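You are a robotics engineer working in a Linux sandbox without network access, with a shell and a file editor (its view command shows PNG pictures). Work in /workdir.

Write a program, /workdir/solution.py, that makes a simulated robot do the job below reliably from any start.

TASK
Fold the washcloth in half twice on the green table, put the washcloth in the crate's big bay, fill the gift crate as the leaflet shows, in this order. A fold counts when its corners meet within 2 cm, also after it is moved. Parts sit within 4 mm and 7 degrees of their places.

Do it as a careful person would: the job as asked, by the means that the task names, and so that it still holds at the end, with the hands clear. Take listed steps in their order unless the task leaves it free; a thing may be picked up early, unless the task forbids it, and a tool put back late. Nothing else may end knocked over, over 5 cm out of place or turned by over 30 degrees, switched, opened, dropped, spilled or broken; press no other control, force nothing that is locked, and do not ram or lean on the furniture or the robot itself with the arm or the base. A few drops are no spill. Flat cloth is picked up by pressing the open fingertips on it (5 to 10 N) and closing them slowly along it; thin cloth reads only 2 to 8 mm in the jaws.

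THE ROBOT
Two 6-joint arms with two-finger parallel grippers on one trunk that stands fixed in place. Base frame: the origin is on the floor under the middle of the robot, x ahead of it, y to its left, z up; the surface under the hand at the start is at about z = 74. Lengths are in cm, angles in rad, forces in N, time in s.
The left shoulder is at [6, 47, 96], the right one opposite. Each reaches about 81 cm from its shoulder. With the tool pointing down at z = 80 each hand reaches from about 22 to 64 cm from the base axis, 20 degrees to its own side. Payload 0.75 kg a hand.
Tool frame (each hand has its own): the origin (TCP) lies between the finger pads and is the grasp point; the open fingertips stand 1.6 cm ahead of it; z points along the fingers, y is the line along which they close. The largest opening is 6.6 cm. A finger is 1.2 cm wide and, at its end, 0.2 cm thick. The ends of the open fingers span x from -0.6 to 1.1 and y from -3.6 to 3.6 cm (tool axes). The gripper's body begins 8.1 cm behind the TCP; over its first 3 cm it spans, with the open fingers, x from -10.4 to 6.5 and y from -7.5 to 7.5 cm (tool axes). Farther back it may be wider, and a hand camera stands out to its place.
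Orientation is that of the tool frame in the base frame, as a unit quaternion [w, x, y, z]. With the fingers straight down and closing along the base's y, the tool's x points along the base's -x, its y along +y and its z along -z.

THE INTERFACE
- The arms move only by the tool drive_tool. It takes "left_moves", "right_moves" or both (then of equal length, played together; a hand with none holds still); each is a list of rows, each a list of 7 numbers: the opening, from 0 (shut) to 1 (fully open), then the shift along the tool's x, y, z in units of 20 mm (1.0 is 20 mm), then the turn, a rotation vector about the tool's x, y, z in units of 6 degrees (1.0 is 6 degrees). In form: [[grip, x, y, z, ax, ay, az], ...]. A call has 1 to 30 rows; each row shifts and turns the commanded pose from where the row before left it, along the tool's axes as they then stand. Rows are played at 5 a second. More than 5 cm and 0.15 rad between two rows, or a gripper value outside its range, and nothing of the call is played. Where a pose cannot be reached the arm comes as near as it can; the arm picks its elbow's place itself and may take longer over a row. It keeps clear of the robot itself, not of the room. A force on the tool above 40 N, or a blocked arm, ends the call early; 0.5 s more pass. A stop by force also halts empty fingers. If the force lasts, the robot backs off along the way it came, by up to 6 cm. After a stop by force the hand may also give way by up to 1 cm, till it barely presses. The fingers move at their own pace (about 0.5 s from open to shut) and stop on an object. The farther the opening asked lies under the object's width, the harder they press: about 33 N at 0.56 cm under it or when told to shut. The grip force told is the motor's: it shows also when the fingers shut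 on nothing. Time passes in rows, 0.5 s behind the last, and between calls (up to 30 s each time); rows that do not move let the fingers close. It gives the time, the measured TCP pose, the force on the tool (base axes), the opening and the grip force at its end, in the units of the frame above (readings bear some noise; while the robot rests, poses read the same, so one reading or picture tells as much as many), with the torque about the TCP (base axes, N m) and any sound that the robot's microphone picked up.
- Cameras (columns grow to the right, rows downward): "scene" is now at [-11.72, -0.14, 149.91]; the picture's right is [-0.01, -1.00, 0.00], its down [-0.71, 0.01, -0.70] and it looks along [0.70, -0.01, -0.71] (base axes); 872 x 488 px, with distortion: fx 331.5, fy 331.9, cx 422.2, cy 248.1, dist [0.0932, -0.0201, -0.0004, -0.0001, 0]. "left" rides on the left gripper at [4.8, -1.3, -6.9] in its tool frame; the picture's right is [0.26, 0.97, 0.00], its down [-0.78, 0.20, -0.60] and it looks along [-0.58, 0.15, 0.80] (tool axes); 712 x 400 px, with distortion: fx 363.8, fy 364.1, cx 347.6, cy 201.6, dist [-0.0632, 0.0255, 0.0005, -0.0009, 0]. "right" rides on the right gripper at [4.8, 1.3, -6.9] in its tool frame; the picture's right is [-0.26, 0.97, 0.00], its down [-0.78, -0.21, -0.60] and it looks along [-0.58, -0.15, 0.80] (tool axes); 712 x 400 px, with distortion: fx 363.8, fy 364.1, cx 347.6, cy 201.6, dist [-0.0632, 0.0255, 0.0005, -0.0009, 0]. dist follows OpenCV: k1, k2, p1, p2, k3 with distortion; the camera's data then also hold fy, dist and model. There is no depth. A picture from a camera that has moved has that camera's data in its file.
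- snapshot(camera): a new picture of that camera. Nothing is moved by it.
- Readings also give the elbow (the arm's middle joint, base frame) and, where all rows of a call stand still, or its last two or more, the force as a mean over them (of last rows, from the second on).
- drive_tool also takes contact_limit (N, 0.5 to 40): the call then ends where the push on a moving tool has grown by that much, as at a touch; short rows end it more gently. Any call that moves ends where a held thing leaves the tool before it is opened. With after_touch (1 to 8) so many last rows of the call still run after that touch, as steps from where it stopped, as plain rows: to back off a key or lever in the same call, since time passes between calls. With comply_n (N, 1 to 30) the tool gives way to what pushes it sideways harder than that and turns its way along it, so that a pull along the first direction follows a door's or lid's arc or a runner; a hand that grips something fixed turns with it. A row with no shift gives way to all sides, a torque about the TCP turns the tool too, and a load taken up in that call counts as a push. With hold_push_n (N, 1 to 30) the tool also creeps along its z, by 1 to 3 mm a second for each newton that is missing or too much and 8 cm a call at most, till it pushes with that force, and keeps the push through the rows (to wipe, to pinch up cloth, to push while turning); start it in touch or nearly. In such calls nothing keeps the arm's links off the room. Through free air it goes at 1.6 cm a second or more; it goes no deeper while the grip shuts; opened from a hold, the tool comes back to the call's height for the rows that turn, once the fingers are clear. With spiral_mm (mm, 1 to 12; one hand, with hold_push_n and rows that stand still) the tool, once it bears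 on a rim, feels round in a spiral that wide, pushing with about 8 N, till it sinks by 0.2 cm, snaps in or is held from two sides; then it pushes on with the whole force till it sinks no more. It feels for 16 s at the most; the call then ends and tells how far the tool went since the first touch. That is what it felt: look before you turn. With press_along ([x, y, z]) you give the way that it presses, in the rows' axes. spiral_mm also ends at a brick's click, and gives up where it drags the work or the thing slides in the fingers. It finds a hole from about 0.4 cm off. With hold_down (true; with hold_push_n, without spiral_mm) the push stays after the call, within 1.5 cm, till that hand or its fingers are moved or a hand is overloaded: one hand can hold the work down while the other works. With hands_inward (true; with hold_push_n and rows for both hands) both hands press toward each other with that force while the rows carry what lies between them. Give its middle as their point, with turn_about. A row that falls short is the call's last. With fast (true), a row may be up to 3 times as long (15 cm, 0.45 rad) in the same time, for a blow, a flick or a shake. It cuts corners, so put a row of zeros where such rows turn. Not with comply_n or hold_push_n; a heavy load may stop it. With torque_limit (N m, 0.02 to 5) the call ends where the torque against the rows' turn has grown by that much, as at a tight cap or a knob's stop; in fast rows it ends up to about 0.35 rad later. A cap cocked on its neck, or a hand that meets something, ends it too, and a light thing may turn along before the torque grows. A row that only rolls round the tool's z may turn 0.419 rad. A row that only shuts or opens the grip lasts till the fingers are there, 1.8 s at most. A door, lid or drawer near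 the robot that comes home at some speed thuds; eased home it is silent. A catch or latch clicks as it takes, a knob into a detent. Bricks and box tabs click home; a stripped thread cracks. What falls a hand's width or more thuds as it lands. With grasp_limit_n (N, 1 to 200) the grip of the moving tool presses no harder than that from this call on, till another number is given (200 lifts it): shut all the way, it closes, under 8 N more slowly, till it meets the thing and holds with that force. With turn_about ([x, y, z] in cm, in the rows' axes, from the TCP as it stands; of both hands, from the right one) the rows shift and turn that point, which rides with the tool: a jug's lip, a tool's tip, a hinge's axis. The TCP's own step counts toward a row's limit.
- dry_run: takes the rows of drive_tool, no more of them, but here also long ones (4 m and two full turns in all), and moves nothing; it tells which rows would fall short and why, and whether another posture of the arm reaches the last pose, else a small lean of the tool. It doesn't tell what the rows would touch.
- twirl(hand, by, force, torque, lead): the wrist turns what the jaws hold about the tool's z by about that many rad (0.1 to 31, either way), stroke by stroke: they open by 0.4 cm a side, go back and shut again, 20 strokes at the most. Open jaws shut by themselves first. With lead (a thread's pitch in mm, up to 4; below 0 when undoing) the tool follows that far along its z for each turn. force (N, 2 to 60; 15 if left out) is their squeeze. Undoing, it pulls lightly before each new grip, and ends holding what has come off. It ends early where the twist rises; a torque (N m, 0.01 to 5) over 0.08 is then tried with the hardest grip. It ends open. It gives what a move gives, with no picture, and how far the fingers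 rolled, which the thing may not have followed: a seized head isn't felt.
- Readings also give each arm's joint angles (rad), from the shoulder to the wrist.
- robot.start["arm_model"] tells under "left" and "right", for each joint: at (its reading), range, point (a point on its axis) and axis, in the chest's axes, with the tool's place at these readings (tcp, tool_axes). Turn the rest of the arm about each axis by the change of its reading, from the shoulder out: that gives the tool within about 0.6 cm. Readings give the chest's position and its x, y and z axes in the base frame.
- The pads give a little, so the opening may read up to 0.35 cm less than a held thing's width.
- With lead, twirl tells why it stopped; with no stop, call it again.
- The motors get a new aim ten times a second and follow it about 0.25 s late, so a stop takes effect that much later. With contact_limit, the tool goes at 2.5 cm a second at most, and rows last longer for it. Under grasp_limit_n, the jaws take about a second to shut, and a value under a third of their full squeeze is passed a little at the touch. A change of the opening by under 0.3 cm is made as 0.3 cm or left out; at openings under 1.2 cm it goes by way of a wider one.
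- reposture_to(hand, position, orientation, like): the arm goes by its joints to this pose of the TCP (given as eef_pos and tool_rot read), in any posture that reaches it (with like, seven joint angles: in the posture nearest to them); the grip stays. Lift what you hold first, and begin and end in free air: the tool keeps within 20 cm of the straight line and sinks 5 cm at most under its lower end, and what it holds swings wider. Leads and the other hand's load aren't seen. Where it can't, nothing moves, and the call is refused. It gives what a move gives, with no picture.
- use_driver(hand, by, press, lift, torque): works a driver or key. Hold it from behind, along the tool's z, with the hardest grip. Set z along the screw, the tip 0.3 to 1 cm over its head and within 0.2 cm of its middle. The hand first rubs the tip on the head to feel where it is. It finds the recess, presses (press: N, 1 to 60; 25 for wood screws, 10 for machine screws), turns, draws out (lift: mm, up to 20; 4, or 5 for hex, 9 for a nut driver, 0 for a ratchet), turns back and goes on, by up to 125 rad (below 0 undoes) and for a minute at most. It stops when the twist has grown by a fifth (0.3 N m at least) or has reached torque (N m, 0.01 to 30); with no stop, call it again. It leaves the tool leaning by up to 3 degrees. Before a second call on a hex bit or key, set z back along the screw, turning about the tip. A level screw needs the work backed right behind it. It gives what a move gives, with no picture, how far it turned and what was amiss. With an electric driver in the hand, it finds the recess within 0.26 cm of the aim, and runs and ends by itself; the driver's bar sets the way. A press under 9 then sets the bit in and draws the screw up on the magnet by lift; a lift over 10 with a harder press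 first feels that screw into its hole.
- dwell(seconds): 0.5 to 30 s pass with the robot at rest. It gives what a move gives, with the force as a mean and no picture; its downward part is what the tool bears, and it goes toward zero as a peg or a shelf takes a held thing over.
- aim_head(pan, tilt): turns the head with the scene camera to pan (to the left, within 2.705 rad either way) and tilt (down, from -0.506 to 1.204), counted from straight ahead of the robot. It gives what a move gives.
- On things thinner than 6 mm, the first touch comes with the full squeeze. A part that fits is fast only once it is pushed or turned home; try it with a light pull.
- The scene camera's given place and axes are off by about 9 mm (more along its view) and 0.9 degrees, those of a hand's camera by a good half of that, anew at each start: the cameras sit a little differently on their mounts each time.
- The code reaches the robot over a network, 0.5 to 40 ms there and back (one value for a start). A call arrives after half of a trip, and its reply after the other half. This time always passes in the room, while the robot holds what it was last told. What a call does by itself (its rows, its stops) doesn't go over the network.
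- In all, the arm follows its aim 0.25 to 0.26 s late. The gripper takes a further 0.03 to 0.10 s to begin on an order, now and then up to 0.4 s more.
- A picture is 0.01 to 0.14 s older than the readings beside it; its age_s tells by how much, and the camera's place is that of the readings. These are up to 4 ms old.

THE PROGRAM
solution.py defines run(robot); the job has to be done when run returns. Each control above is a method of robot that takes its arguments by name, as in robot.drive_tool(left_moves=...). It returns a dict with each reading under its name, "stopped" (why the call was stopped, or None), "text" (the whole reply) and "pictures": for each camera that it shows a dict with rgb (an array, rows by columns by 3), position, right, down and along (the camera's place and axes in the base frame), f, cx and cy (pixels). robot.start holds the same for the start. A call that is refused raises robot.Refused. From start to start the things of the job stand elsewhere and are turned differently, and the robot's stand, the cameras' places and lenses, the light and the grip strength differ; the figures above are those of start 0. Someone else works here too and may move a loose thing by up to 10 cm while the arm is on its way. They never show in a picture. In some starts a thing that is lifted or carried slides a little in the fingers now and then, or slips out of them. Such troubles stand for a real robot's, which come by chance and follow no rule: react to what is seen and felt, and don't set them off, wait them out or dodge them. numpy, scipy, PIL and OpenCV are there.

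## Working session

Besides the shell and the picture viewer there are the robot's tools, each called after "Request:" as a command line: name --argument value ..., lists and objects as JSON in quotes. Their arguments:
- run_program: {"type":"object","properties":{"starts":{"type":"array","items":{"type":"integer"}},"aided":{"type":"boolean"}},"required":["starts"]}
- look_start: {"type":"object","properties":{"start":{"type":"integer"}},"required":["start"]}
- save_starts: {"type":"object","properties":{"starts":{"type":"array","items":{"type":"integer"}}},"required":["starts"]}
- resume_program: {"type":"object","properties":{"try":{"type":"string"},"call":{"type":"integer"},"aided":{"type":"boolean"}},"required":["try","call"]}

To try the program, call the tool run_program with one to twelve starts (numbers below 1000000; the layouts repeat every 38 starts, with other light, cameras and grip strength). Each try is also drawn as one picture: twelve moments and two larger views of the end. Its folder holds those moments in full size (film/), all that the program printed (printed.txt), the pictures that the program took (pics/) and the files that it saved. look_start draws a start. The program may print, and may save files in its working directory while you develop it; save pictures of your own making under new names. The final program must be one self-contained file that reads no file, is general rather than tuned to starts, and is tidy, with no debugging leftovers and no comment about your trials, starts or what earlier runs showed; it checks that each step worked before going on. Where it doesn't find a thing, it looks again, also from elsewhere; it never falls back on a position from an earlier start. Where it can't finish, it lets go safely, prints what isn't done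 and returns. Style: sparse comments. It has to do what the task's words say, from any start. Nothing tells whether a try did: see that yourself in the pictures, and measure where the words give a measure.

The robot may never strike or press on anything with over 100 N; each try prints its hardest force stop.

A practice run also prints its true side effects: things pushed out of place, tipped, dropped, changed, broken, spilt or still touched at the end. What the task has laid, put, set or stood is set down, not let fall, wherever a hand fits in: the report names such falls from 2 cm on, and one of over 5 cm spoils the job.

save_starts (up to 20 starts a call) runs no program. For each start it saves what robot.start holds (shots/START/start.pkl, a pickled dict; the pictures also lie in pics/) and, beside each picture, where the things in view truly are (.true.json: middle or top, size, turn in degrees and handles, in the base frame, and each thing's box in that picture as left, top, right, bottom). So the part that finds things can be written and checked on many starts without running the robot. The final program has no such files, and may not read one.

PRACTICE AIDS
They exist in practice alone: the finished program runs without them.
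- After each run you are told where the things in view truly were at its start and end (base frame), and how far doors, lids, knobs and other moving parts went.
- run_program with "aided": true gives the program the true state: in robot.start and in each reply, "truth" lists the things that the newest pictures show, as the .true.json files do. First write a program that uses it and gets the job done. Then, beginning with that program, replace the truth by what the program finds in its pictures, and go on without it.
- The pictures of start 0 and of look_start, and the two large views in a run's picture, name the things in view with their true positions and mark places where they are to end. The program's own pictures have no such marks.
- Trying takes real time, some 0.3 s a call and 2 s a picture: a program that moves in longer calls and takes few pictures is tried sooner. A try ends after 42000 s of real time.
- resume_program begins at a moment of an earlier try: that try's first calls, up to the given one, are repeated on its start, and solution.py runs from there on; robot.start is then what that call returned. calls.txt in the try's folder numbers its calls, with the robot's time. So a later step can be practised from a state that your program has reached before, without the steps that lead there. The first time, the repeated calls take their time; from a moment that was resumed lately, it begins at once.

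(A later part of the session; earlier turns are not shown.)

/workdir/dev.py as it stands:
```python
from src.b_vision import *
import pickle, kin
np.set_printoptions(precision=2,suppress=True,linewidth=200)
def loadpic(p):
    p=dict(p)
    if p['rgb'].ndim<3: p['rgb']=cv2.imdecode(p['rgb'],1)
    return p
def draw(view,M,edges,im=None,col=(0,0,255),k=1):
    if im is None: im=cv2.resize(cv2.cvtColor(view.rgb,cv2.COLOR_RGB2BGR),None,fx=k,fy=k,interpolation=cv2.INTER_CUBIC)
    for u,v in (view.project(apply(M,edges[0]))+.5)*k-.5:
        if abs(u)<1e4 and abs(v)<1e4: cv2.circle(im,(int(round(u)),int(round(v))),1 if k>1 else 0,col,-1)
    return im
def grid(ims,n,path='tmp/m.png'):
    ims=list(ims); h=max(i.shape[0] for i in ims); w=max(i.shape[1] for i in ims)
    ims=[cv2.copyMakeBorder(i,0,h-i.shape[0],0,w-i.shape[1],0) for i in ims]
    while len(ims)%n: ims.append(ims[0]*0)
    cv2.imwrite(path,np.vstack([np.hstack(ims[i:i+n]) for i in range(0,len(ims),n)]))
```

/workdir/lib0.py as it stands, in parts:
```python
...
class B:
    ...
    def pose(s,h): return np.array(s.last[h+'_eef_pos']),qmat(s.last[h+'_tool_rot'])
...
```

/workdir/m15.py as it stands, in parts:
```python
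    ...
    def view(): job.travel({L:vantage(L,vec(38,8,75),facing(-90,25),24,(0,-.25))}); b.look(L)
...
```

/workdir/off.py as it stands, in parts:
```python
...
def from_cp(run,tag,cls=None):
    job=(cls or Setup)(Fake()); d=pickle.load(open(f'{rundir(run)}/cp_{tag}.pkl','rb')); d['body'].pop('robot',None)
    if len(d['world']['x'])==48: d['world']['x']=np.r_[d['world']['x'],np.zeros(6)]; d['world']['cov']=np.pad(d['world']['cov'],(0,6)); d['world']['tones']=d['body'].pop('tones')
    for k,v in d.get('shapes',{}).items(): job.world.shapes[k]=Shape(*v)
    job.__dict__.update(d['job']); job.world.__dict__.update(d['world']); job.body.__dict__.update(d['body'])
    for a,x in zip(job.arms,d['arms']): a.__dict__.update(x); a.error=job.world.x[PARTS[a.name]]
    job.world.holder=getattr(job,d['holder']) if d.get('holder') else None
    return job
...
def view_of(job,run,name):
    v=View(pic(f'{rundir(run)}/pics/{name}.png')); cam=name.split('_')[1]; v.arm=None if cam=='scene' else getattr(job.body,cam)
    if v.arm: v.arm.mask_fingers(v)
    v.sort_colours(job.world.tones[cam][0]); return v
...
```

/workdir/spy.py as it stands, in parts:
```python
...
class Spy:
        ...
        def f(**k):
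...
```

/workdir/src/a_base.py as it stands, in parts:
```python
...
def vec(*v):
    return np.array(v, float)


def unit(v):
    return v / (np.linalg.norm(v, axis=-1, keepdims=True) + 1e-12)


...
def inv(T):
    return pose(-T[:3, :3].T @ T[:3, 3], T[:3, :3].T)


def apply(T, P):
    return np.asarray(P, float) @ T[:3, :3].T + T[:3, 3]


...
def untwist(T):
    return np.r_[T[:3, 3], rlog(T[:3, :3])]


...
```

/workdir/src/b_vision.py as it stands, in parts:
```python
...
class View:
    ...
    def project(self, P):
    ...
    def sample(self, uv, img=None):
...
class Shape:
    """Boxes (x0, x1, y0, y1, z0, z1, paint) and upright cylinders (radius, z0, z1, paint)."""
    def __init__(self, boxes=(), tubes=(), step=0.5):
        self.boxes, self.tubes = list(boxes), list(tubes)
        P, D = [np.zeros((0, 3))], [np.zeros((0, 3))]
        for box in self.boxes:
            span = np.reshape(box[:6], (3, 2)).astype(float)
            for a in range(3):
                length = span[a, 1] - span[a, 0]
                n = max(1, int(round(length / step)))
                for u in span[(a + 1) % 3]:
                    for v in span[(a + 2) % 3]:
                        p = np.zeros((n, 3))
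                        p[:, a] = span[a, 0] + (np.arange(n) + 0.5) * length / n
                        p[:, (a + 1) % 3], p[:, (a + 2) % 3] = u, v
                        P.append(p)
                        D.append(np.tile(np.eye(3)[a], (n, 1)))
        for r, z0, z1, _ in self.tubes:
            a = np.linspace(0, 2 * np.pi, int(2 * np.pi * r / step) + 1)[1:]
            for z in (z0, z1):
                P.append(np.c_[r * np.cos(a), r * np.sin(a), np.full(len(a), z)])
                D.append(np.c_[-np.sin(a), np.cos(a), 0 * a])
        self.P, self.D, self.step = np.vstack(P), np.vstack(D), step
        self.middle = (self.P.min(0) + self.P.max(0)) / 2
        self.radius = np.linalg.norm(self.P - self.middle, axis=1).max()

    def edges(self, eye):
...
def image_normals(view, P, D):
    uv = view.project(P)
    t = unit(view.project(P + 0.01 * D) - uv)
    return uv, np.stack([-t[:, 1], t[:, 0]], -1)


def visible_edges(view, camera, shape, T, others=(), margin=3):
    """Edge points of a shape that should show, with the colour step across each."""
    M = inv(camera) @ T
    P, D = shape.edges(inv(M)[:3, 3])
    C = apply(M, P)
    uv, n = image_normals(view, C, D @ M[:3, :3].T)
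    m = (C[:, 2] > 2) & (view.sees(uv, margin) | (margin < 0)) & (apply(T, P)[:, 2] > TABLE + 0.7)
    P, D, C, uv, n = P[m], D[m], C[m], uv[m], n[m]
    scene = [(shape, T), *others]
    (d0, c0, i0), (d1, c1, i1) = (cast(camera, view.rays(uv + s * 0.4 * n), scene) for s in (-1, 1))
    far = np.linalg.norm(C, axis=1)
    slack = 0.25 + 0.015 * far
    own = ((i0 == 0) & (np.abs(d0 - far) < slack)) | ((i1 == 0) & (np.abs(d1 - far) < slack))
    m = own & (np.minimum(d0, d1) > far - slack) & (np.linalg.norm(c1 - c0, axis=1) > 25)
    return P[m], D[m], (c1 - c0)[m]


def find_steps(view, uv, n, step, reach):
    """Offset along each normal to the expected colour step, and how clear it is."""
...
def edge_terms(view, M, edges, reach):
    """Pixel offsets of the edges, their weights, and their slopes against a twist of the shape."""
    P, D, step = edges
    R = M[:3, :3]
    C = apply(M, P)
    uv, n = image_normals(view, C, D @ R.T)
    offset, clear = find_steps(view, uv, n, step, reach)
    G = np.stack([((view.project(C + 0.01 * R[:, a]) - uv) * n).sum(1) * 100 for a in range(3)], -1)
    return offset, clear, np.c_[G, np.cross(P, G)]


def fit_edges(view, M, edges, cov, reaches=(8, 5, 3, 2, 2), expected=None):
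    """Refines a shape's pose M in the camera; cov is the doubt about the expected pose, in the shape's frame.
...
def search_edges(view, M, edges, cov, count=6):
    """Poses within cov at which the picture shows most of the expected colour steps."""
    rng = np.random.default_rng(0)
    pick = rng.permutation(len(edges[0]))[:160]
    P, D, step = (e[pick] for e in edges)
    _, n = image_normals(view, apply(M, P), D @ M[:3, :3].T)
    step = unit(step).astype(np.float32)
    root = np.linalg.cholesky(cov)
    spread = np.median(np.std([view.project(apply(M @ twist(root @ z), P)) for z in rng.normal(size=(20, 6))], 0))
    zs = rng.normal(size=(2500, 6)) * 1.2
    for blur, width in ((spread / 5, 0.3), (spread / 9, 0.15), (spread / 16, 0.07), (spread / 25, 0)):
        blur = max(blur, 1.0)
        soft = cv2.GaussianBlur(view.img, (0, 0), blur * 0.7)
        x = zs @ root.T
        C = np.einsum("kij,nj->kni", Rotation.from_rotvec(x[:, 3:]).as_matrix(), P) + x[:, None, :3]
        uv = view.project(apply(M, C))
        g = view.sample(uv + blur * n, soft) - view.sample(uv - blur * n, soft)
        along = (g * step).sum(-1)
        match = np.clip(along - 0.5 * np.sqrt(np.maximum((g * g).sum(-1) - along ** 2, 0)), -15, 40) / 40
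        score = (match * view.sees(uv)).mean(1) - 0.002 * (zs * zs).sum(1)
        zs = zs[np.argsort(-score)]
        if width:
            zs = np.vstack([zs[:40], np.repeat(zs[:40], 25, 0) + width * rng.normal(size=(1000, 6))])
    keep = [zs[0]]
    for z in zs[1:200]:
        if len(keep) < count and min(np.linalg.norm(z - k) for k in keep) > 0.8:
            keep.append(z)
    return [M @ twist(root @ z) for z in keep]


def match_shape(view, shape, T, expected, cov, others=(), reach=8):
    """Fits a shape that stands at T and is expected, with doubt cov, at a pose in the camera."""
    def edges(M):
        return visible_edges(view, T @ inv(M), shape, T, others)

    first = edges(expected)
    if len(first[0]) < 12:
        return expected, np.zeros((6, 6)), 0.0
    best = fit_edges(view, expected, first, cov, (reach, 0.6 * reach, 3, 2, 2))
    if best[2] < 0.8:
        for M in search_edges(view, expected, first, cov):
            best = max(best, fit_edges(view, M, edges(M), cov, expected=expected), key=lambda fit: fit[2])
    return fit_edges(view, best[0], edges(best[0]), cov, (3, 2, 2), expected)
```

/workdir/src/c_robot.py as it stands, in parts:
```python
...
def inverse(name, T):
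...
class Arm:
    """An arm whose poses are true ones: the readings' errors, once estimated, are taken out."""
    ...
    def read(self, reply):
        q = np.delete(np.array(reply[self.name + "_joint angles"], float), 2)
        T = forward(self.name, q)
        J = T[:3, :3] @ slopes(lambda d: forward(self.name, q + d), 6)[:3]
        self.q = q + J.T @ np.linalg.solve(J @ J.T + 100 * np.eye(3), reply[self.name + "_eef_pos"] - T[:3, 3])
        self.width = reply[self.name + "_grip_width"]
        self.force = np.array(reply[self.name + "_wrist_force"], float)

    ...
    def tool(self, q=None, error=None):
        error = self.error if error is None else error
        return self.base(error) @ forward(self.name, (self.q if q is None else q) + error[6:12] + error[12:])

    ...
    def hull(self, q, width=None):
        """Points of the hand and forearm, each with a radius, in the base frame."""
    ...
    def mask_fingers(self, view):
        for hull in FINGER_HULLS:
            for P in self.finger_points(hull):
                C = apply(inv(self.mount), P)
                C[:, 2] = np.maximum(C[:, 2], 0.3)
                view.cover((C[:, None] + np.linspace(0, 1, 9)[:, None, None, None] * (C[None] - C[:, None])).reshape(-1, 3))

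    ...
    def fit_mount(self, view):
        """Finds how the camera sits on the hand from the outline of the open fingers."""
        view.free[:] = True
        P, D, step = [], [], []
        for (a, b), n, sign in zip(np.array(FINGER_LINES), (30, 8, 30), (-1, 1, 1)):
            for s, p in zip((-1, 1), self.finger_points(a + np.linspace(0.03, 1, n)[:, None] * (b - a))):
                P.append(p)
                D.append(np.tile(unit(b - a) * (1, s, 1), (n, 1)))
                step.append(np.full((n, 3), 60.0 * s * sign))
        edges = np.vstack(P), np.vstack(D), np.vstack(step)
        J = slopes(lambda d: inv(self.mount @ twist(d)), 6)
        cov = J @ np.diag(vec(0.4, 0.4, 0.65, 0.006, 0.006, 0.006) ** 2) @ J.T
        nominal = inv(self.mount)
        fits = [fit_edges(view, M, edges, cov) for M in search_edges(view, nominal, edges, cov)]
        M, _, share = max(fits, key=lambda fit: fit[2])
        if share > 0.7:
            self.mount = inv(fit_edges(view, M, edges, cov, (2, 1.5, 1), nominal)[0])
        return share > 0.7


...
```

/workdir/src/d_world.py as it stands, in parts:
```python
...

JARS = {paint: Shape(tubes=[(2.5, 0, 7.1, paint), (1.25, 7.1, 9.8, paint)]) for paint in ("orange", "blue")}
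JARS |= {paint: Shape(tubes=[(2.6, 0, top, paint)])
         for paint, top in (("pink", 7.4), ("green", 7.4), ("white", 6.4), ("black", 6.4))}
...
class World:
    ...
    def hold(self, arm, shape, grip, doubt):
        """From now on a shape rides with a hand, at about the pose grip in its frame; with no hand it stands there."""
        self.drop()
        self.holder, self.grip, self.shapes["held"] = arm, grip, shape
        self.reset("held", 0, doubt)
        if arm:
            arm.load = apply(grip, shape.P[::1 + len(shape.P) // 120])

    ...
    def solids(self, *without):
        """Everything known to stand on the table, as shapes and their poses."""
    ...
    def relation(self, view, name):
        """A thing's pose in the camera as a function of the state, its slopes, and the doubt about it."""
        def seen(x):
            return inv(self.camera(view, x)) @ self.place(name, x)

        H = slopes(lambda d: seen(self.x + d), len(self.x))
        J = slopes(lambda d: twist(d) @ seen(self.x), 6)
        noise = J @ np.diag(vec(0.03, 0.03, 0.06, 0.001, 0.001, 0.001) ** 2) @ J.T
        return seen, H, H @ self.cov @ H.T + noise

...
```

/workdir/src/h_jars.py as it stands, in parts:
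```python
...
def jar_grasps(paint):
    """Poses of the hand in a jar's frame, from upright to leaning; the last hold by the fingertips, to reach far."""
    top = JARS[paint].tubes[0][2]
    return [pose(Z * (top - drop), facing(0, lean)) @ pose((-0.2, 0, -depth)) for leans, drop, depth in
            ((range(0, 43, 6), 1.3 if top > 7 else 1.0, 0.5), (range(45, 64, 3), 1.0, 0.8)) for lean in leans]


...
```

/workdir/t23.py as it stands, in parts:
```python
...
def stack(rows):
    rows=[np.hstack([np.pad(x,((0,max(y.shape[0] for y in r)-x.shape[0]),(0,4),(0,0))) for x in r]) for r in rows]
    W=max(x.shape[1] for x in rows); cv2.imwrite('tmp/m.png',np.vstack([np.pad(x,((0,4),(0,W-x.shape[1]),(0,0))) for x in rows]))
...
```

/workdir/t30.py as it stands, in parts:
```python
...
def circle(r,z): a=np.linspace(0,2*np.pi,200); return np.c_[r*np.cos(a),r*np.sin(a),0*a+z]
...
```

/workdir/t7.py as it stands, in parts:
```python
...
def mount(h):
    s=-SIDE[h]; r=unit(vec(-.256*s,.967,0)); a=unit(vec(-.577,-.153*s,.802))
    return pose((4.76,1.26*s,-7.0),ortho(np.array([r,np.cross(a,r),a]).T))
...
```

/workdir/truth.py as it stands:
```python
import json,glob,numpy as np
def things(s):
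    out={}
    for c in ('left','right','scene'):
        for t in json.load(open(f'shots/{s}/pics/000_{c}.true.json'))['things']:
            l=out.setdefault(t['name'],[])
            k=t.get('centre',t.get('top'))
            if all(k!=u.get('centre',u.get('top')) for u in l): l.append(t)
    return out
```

```bash
cd /workdir; python3 - <<'E'
p='src/b_vision.py'; s=open(p).read()
s=s.replace('''    return P[m], D[m], (c1 - c0)[m]
''','''    return P[m], D[m], (c1 - c0)[m], np.maximum(1, (0.05 if shape.tubes else 0) * view.f[0] / far[m])
''')
s=s.replace('''"""Edge points of a shape that should show, with the colour step across each."""''','''"""Edge points of a shape that should show, with the colour step across each and its width in pixels."""''')
s=s.replace('''    P, D, step = edges
    R = M[:3, :3]
    C = apply(M, P)
    uv, n = image_normals(view, C, D @ R.T)
    offset, clear = find_steps(view, uv, n, step, reach)
    G = np.stack([((view.project(C + 0.01 * R[:, a]) - uv) * n).sum(1) * 100 for a in range(3)], -1)
''','''    P, D, step, width = edges
    R = M[:3, :3]
    C = apply(M, P)
    uv, n = image_normals(view, C, D @ R.T)
    offset, clear = find_steps(view, uv, n * width[:, None], step, reach)
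    G = np.stack([((view.project(C + 0.01 * R[:, a]) - uv) * n).sum(1) * 100 / width for a in range(3)], -1)
''')
s=s.replace('''    P, D, step = (e[pick] for e in edges)''','''    P, D, step = (e[pick] for e in edges[:3])''')
open(p,'w').write(s)
p='src/c_robot.py'; s=open(p).read()
s=s.replace('''edges = np.vstack(P), np.vstack(D), np.vstack(step)''','''edges = np.vstack(P), np.vstack(D), np.vstack(step), np.ones(sum(map(len, P)))''')
open(p,'w').write(s)
p='src/d_world.py'; s=open(p).read()
s=s.replace('''JARS = {paint: Shape(tubes=[(2.5, 0, 7.1, paint), (1.25, 7.1, 9.8, paint)]) for paint in ("orange", "blue")}''','''JARS = {paint: Shape(tubes=[(2.5, 0, 7.05, paint), (1.28, 7.05, 9.76, paint)], step=0.3) for paint in ("orange", "blue")}''')
s=s.replace('''Shape(tubes=[(2.6, 0, top, paint)])''','''Shape(tubes=[(2.6, 0, top, paint)], step=0.3)''')
open(p,'w').write(s)
E
cat > t31.py <<'E'
from off import *
import src.b_vision as bv
job=from_cp('036','blue',Packing); w=job.world; arm=job.right
def camera(v):
    T=v.told@inv(Arm('right').mount); q=inverse('right',T); return arm.tool(q)@arm.mount
def draw(v,M,e,reach=3):
    im=v.rgb[...,::-1].copy(); off,clear,J=edge_terms(v,M,e,reach); uv=v.project(apply(M,e[0]))
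    for p,o,c in zip(uv,off,clear): cv2.circle(im,tuple(p.round().astype(int)),2,(0,255,0) if c>.15 and abs(o)<1 else (0,0,255),-1)
    return im[:,150:560]
ims=[]; w.packed={}; w.jars={}
for n,paint,k in (('041','orange',5),('084','blue',0),('114','pink',0),('140','green',9),('168','white',0),('205','black',0)):
    v=view_of(job,'036',n+'_right'); arm.width=2*JARS[paint].tubes[0][0]-.2; v.free[:]=True; arm.mask_fingers(v)
    G=inv(jar_grasps(paint)[k]); cam=camera(v); T=cam@inv(arm.mount)@G
    cov=np.diag(vec(.25,.12,.3,.012,.04,1e-3)**2)
    M,info,share=match_shape(v,JARS[paint],T,inv(arm.mount)@G,cov,w.solids(),14)
    print(n,round(share,2),untwist(inv(G)@arm.mount@M)*(1,1,1,57,57,57),np.sqrt(np.diag(np.linalg.inv(info+np.linalg.inv(cov))))*(1,1,1,57,57,57))
    ims.append(draw(v,M,visible_edges(v,cam,JARS[paint],cam@M,w.solids())))
from dev import grid; grid(ims,3)
E
python3 t31.py
```

```text
041 0.54 [-0.23 -0.1   0.08 -0.42 -0.16 -0.  ] [0.06 0.03 0.02 0.24 0.51 0.06]
084 0.43 [-0.23 -0.05 -0.25  0.48  0.5   0.  ] [0.02 0.04 0.04 0.3  0.2  0.06]
114 0.63 [ 0.38 -0.08  0.29  0.32 -2.13  0.  ] [0.02 0.03 0.04 0.28 0.18 0.06]
140 0.82 [ 0.24  0.    0.54  0.08 -2.85  0.  ] [0.04 0.02 0.01 0.22 0.19 0.06]
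168 0.65 [-0.26 -0.03  0.29 -0.05 -0.93  0.  ] [0.09 0.05 0.04 0.47 0.75 0.06]
205 0.73 [ 0.01 -0.04  0.28 -0.07  0.5   0.  ] [0.02 0.02 0.02 0.3  0.18 0.06]
```

View /workdir/tmp/m.png

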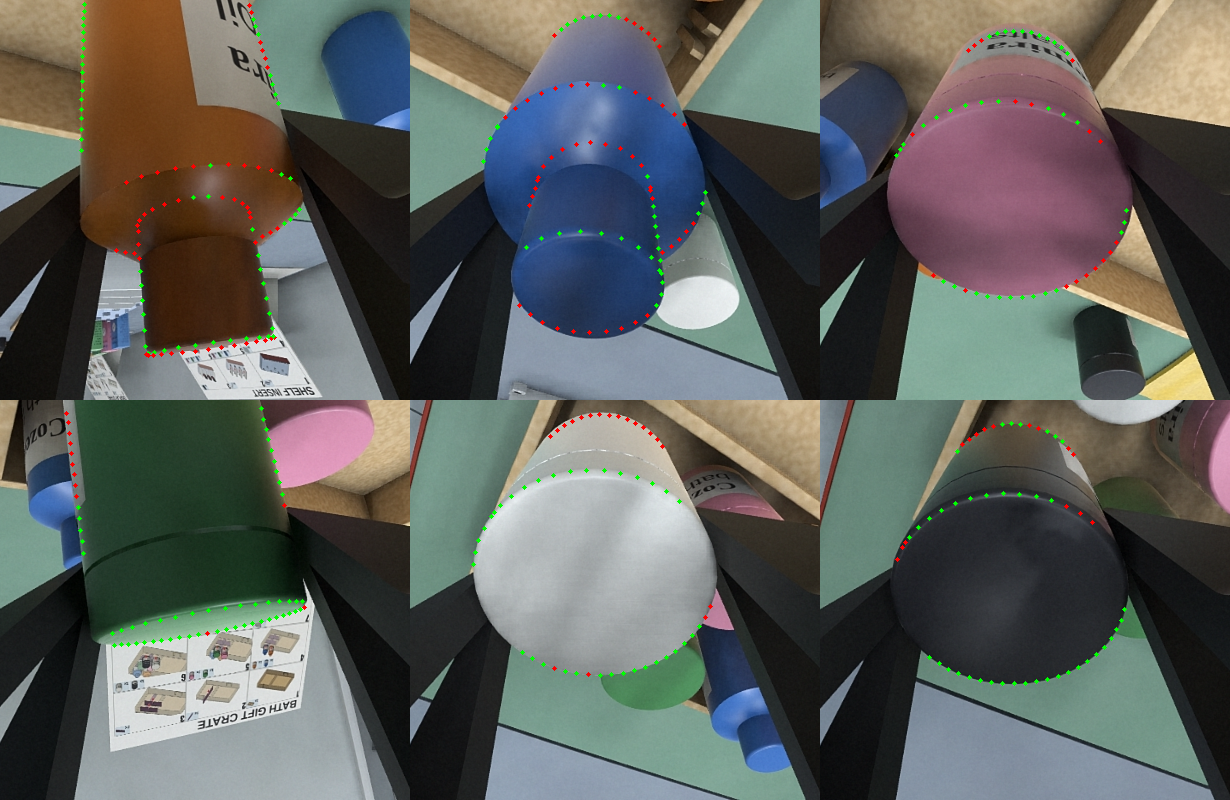

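```bash
cd /workdir; python3 - <<'E'
p='src/b_vision.py'; s=open(p).read()
s=s.replace('''        for r, z0, z1, _ in self.tubes:
            a = np.linspace(0, 2 * np.pi, int(2 * np.pi * r / step) + 1)[1:]
            for z in (z0, z1):
                P.append(np.c_[r * np.cos(a), r * np.sin(a), np.full(len(a), z)])
                D.append(np.c_[-np.sin(a), np.cos(a), 0 * a])
        self.P, self.D, self.step = np.vstack(P), np.vstack(D), step
        self.middle = (self.P.min(0) + self.P.max(0)) / 2
        self.radius = np.linalg.norm(self.P - self.middle, axis=1).max()
''','''        feet = []
        for r, z0, z1, _ in self.tubes:
            a = np.linspace(0, 2 * np.pi, int(2 * np.pi * r / step) + 1)[1:]
            P.append(np.c_[r * np.cos(a), r * np.sin(a), np.full(len(a), z1)])
            D.append(np.c_[-np.sin(a), np.cos(a), 0 * a])
            feet.append(P[-1] + Z * (z0 - z1))
        self.P, self.D, self.step = np.vstack(P), np.vstack(D), step
        self.hull = np.vstack(P + feet)
        self.middle = (self.hull.min(0) + self.hull.max(0)) / 2
        self.radius = np.linalg.norm(self.hull - self.middle, axis=1).max()
''')
s=s.replace("    slack = 0.25 + 0.015 * far\n","    slack = (0.8 if shape.tubes else 0.25) + 0.015 * far\n")
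open(p,'w').write(s)
p='src/d_world.py'; s=open(p).read()
s=s.replace("shape.P[::1 + len(shape.P) // 120]","shape.hull[::1 + len(shape.hull) // 120]")
open(p,'w').write(s)
E
sed -i 's/vec(.25,.12,.3,.012,.04,1e-3)/vec(.25,.12,.3,.008,.02,1e-3)/' t31.py; python3 t31.py
```

```text
041 0.53 [-0.27 -0.07  0.07 -0.28  0.03  0.  ] [0.05 0.03 0.01 0.21 0.47 0.06]
084 0.47 [-0.03 -0.14 -0.15  0.01 -0.91  0.  ] [0.04 0.03 0.05 0.25 0.36 0.06]
114 0.64 [ 0.11  0.03  0.42 -0.04 -0.72 -0.  ] [0.03 0.02 0.03 0.29 0.23 0.06]
140 0.82 [ 0.23 -0.    0.55  0.02 -2.74 -0.  ] [0.04 0.02 0.01 0.21 0.19 0.06]
168 0.65 [-0.38 -0.03  0.33 -0.21  0.02  0.  ] [0.04 0.04 0.02 0.34 0.3  0.06]
205 0.8 [-0.04 -0.02  0.32  0.36  0.52 -0.  ] [0.02 0.02 0.02 0.26 0.22 0.06]
```

View /workdir/tmp/m.png

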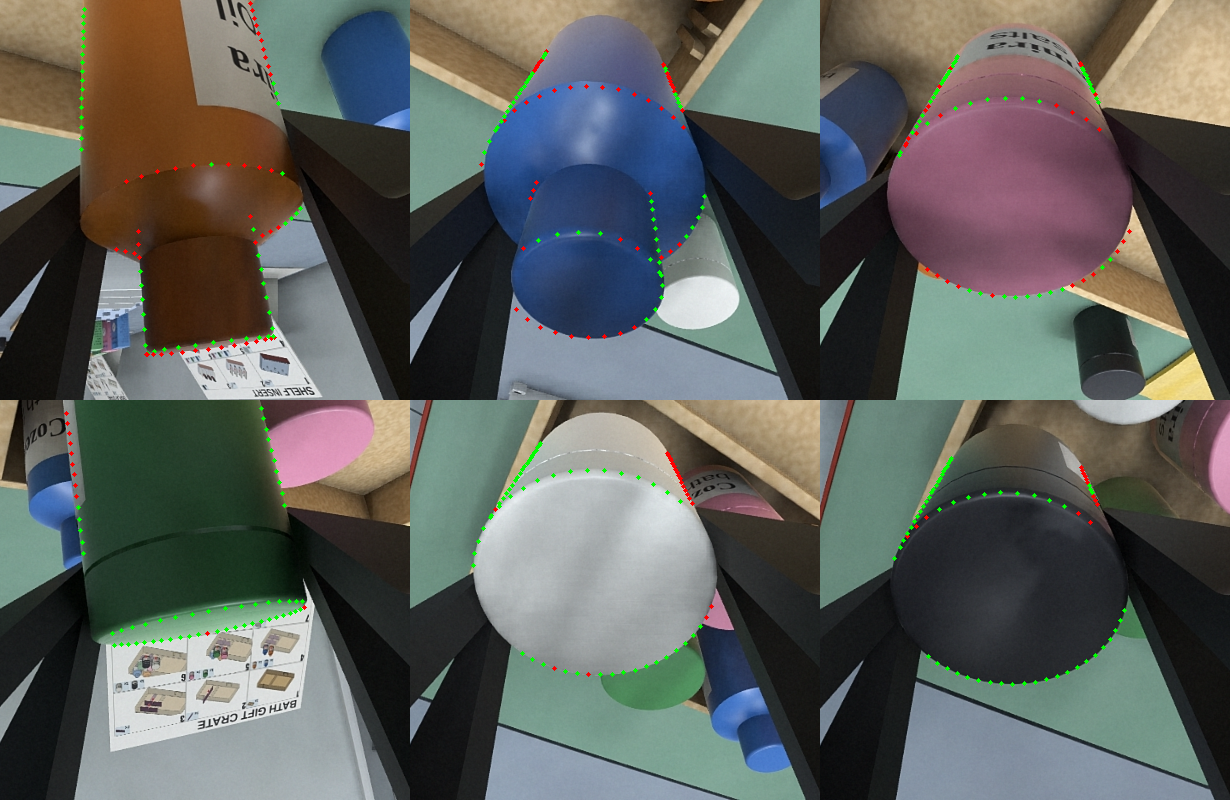

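```bash
cd /workdir; python3 - <<'E'
p='src/b_vision.py'; s=open(p).read()
s=s.replace('''    return fit_edges(view, best[0], edges(best[0]), cov, (3, 2, 2), expected)''','''    M, (P, D, step, width) = best[0], edges(best[0])
    if shape.tubes:
        # Round things mirror and shade, so the colour steps are taken as they come.
        uv, n = image_normals(view, apply(M, P), D @ M[:3, :3].T)
        soft, n = cv2.blur(view.img, (3, 3)), 2.5 * n * width[:, None]
        step = 90 * unit(view.sample(uv + n, soft) - view.sample(uv - n, soft) + 1e-3)
    return fit_edges(view, M, (P, D, step, width), cov, (3, 2, 2), expected)''')
open(p,'w').write(s)
p='src/d_world.py'; s=open(p).read()
s=s.replace('''        return seen, H, H @ self.cov @ H.T + noise''','''        for _, _, top, _ in self.shapes[name].tubes[:1]:
            tilts = 0.03 * np.array([(0, top, 0, 1, 0, 0), (-top, 0, 0, 0, 1, 0)])
            noise += tilts.T @ tilts
        return seen, H, H @ self.cov @ H.T + noise''')
open(p,'w').write(s)
E
python3 t31.py; cat > t32.py <<'E'
from off import *
rng=np.random.default_rng(1)
true={'orange':((68.2,-17.7),(44.8,-36.7)),'blue':((60.2,-37.6),(45,-43.3)),'pink':((54.5,-25.8),(38.15,-36.9)),'green':((79.8,-38.2),(38.1,-43.5)),'white':((56.4,-52.3),(32,-36.9)),'black':((55.2,-18.2),(31.8,-43.3))}
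prev='ready'
for paint,a,b in (('orange','029','069'),('blue','074','098'),('pink','103','124'),('green','129','152'),('white','157','190'),('black','195','214')):
    job=from_cp('036',paint,Packing); w=job.world; arm=job.right; w.packed.pop(paint); arm.width=6.6
    for n,p,z in ((a,true[paint][0],74),(b,true[paint][1],74.6)):
        v=view_of(job,'036',n+'_right'); cam=arm.tool(inverse('right',v.told@inv(Arm('right').mount)))@arm.mount
        tl=0.03*np.array([(0,7,0,1,0,0),(-7,0,0,0,1,0)]); cov=np.diag(vec(.7,.7,.2,.005,.005,.005)**2)+tl.T@tl
        out=[]
        for d in ((0,0),(.8,-.6),(3.5,0),(0,3.5),(0,-3.5),(0,7),(0,-7),(6,0)):
            T=pose((*vec(*p)+d,z)); M,info,share=match_shape(v,JARS[paint],T,inv(cam)@T,cov,w.solids(),14)
            out.append(f'{share:.2f}/{np.linalg.norm(apply(cam@M,7*Z)[:2]-p):.1f}')
        print(paint,n,*out)
E
python3 t32.py
```

```text
041 0.83 [-0.28 -0.07  0.06 -0.26  0.29  0.  ] [0.03 0.01 0.01 0.12 0.21 0.06]
084 0.76 [-0.09 -0.15 -0.13 -0.19 -0.6  -0.  ] [0.02 0.01 0.02 0.11 0.2  0.06]
114 0.92 [ 0.03  0.01  0.4   0.13 -0.2  -0.  ] [0.02 0.01 0.01 0.18 0.17 0.06]
140 0.92 [ 0.09 -0.01  0.55  0.13 -2.7   0.  ] [0.03 0.02 0.01 0.19 0.18 0.06]
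168 0.96 [-0.38 -0.02  0.34 -0.13  0.01  0.  ] [0.01 0.01 0.01 0.16 0.15 0.06]
205 0.9 [-0.05  0.02  0.36  0.15 -0.09  0.  ] [0.02 0.01 0.02 0.19 0.19 0.06]
orange 029 0.78/0.5 0.78/0.5 0.73/0.6 0.76/0.5 0.76/0.5 0.03/7.1 0.06/6.0 0.33/4.9
orange 069 0.76/0.4 0.74/0.4 0.65/0.7 0.71/0.4 0.74/0.4 0.31/6.5 0.15/6.4 0.13/5.1
blue 074 0.80/0.4 0.80/0.4 0.17/2.1 0.13/3.3 0.10/2.9 0.05/7.0 0.08/8.0 0.07/5.4
blue 098 0.90/0.4 0.83/0.4 0.28/2.0 0.26/1.5 0.83/0.4 0.00/7.0 0.08/9.0 0.23/4.1
pink 103 0.99/0.3 0.98/0.3 0.02/3.7 0.04/3.5 0.98/0.3 0.27/6.9 0.00/6.9 0.00/6.0
pink 124 0.94/0.3 0.94/0.3 0.94/0.3 0.31/5.1 0.93/0.3 0.25/6.7 0.27/7.0 0.82/6.8
green 129 0.95/0.6 0.95/0.6 0.94/0.6 0.17/3.8 0.95/0.6 0.31/7.4 0.23/5.7 0.35/5.9
green 152 1.00/0.3 1.00/0.3 0.41/5.5 0.11/2.8 0.94/0.3 0.40/7.5 0.16/7.6 0.55/7.2
white 157 1.00/0.4 1.00/0.4 1.00/0.4 1.00/0.4 0.09/2.2 0.00/7.0 0.07/9.8 0.03/5.2
white 190 1.00/0.3 0.99/0.3 0.41/1.8 1.00/0.3 0.17/3.2 0.00/7.0 0.24/6.4 1.00/6.6
black 195 0.84/0.4 0.85/0.4 0.08/2.2 0.08/2.3 0.80/0.4 0.04/7.1 0.22/5.4 0.08/5.3
black 214 0.79/0.4 0.42/0.7 0.23/5.2 0.33/4.7 0.26/2.9 0.00/7.0 0.24/5.1 1.00/6.8
```

```bash
cd /workdir; python3 - <<'E'
import numpy as np,collections
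for run in ('036_start0','035_start0','031_start0'):
    rows=[l.split() for l in open(f'runs/{run}/times.txt')]
    t=0; S=collections.defaultdict(lambda:np.zeros(3)); D=[]
    for r in rows:
        tt=float(r[2]); dt=tt-t if tt and t else 0; t=tt or t
        S[r[1]]+=(1,dt,float(r[3]))
        if r[1]=='drive_tool': D.append((dt,float(r[3])))
    print(run,{k:v.round(0).tolist() for k,v in S.items()},'wall',(float(rows[-1][4])-float(rows[0][4]))%1e4)
    D=np.array(D); print(np.polyfit(D[:,0],D[:,1],1))
E
sed -n 86,112p runs/036_start0/times.txt | tr '\n' ';'; sed -n 86,96p runs/036_start0/calls.txt | cut -c1-200
```

```text
036_start0 {'reposture_to': [2.0, 1.0, 3.0], 'drive_tool': [132.0, 222.0, 550.0], 'aim_head': [1.0, 1.0, 3.0], 'snapshot': [65.0, 0.0, 86.0]} wall 656.0
[2.12847533 0.58752107]
035_start0 {'drive_tool': [57.0, 84.0, 457.0], 'snapshot': [35.0, 0.0, 59.0]} wall 510.0
[4.22080851 1.79389623]
031_start0 {'reposture_to': [6.0, 4.0, 31.0], 'drive_tool': [51.0, 110.0, 756.0], 'aim_head': [1.0, 1.0, 3.0], 'snapshot': [24.0, 0.0, 44.0]} wall 841.0
[4.65438204 4.78074462]
86 snapshot 0.0 1.9 646;87 drive_tool 103.0 4.9 651;88 snapshot 0.0 1.2 652;89 drive_tool 105.9 6.8 659;90 snapshot 0.0 1.0 660;91 drive_tool 107.2 2.5 663;92 drive_tool 107.9 1.6 665;93 drive_tool 108.6 1.5 666;94 drive_tool 110.1 4.1 670;95 drive_tool 110.9 1.8 672;96 drive_tool 112.5 4.1 676;97 drive_tool 114.0 6.7 683;98 snapshot 0.0 1.2 684;99 drive_tool 116.9 11.5 696;100 snapshot 0.0 1.0 697;101 drive_tool 118.5 4.3 701;102 snapshot 0.0 1.3 703;103 drive_tool 121.1 7.5 710;104 drive_tool 121.8 3.2 714;105 drive_tool 122.6 2.4 716;106 drive_tool 123.3 2.0 718;107 drive_tool 124.7 5.6 724;108 snapshot 0.0 1.6 725;109 drive_tool 127.4 6.2 732;110 snapshot 0.0 1.1 733;111 snapshot 0.0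 1.9 735;112 drive_tool 129.5 3.9 739;86 101.0 s snapshot
87 103.0 s drive_tool
88 103.0 s snapshot
89 105.9 s drive_tool
90 105.9 s snapshot
91 107.2 s drive_tool
92 107.9 s drive_tool
93 108.6 s drive_tool
94 110.1 s drive_tool
95 110.9 s drive_tool
96 112.5 s drive_tool
```

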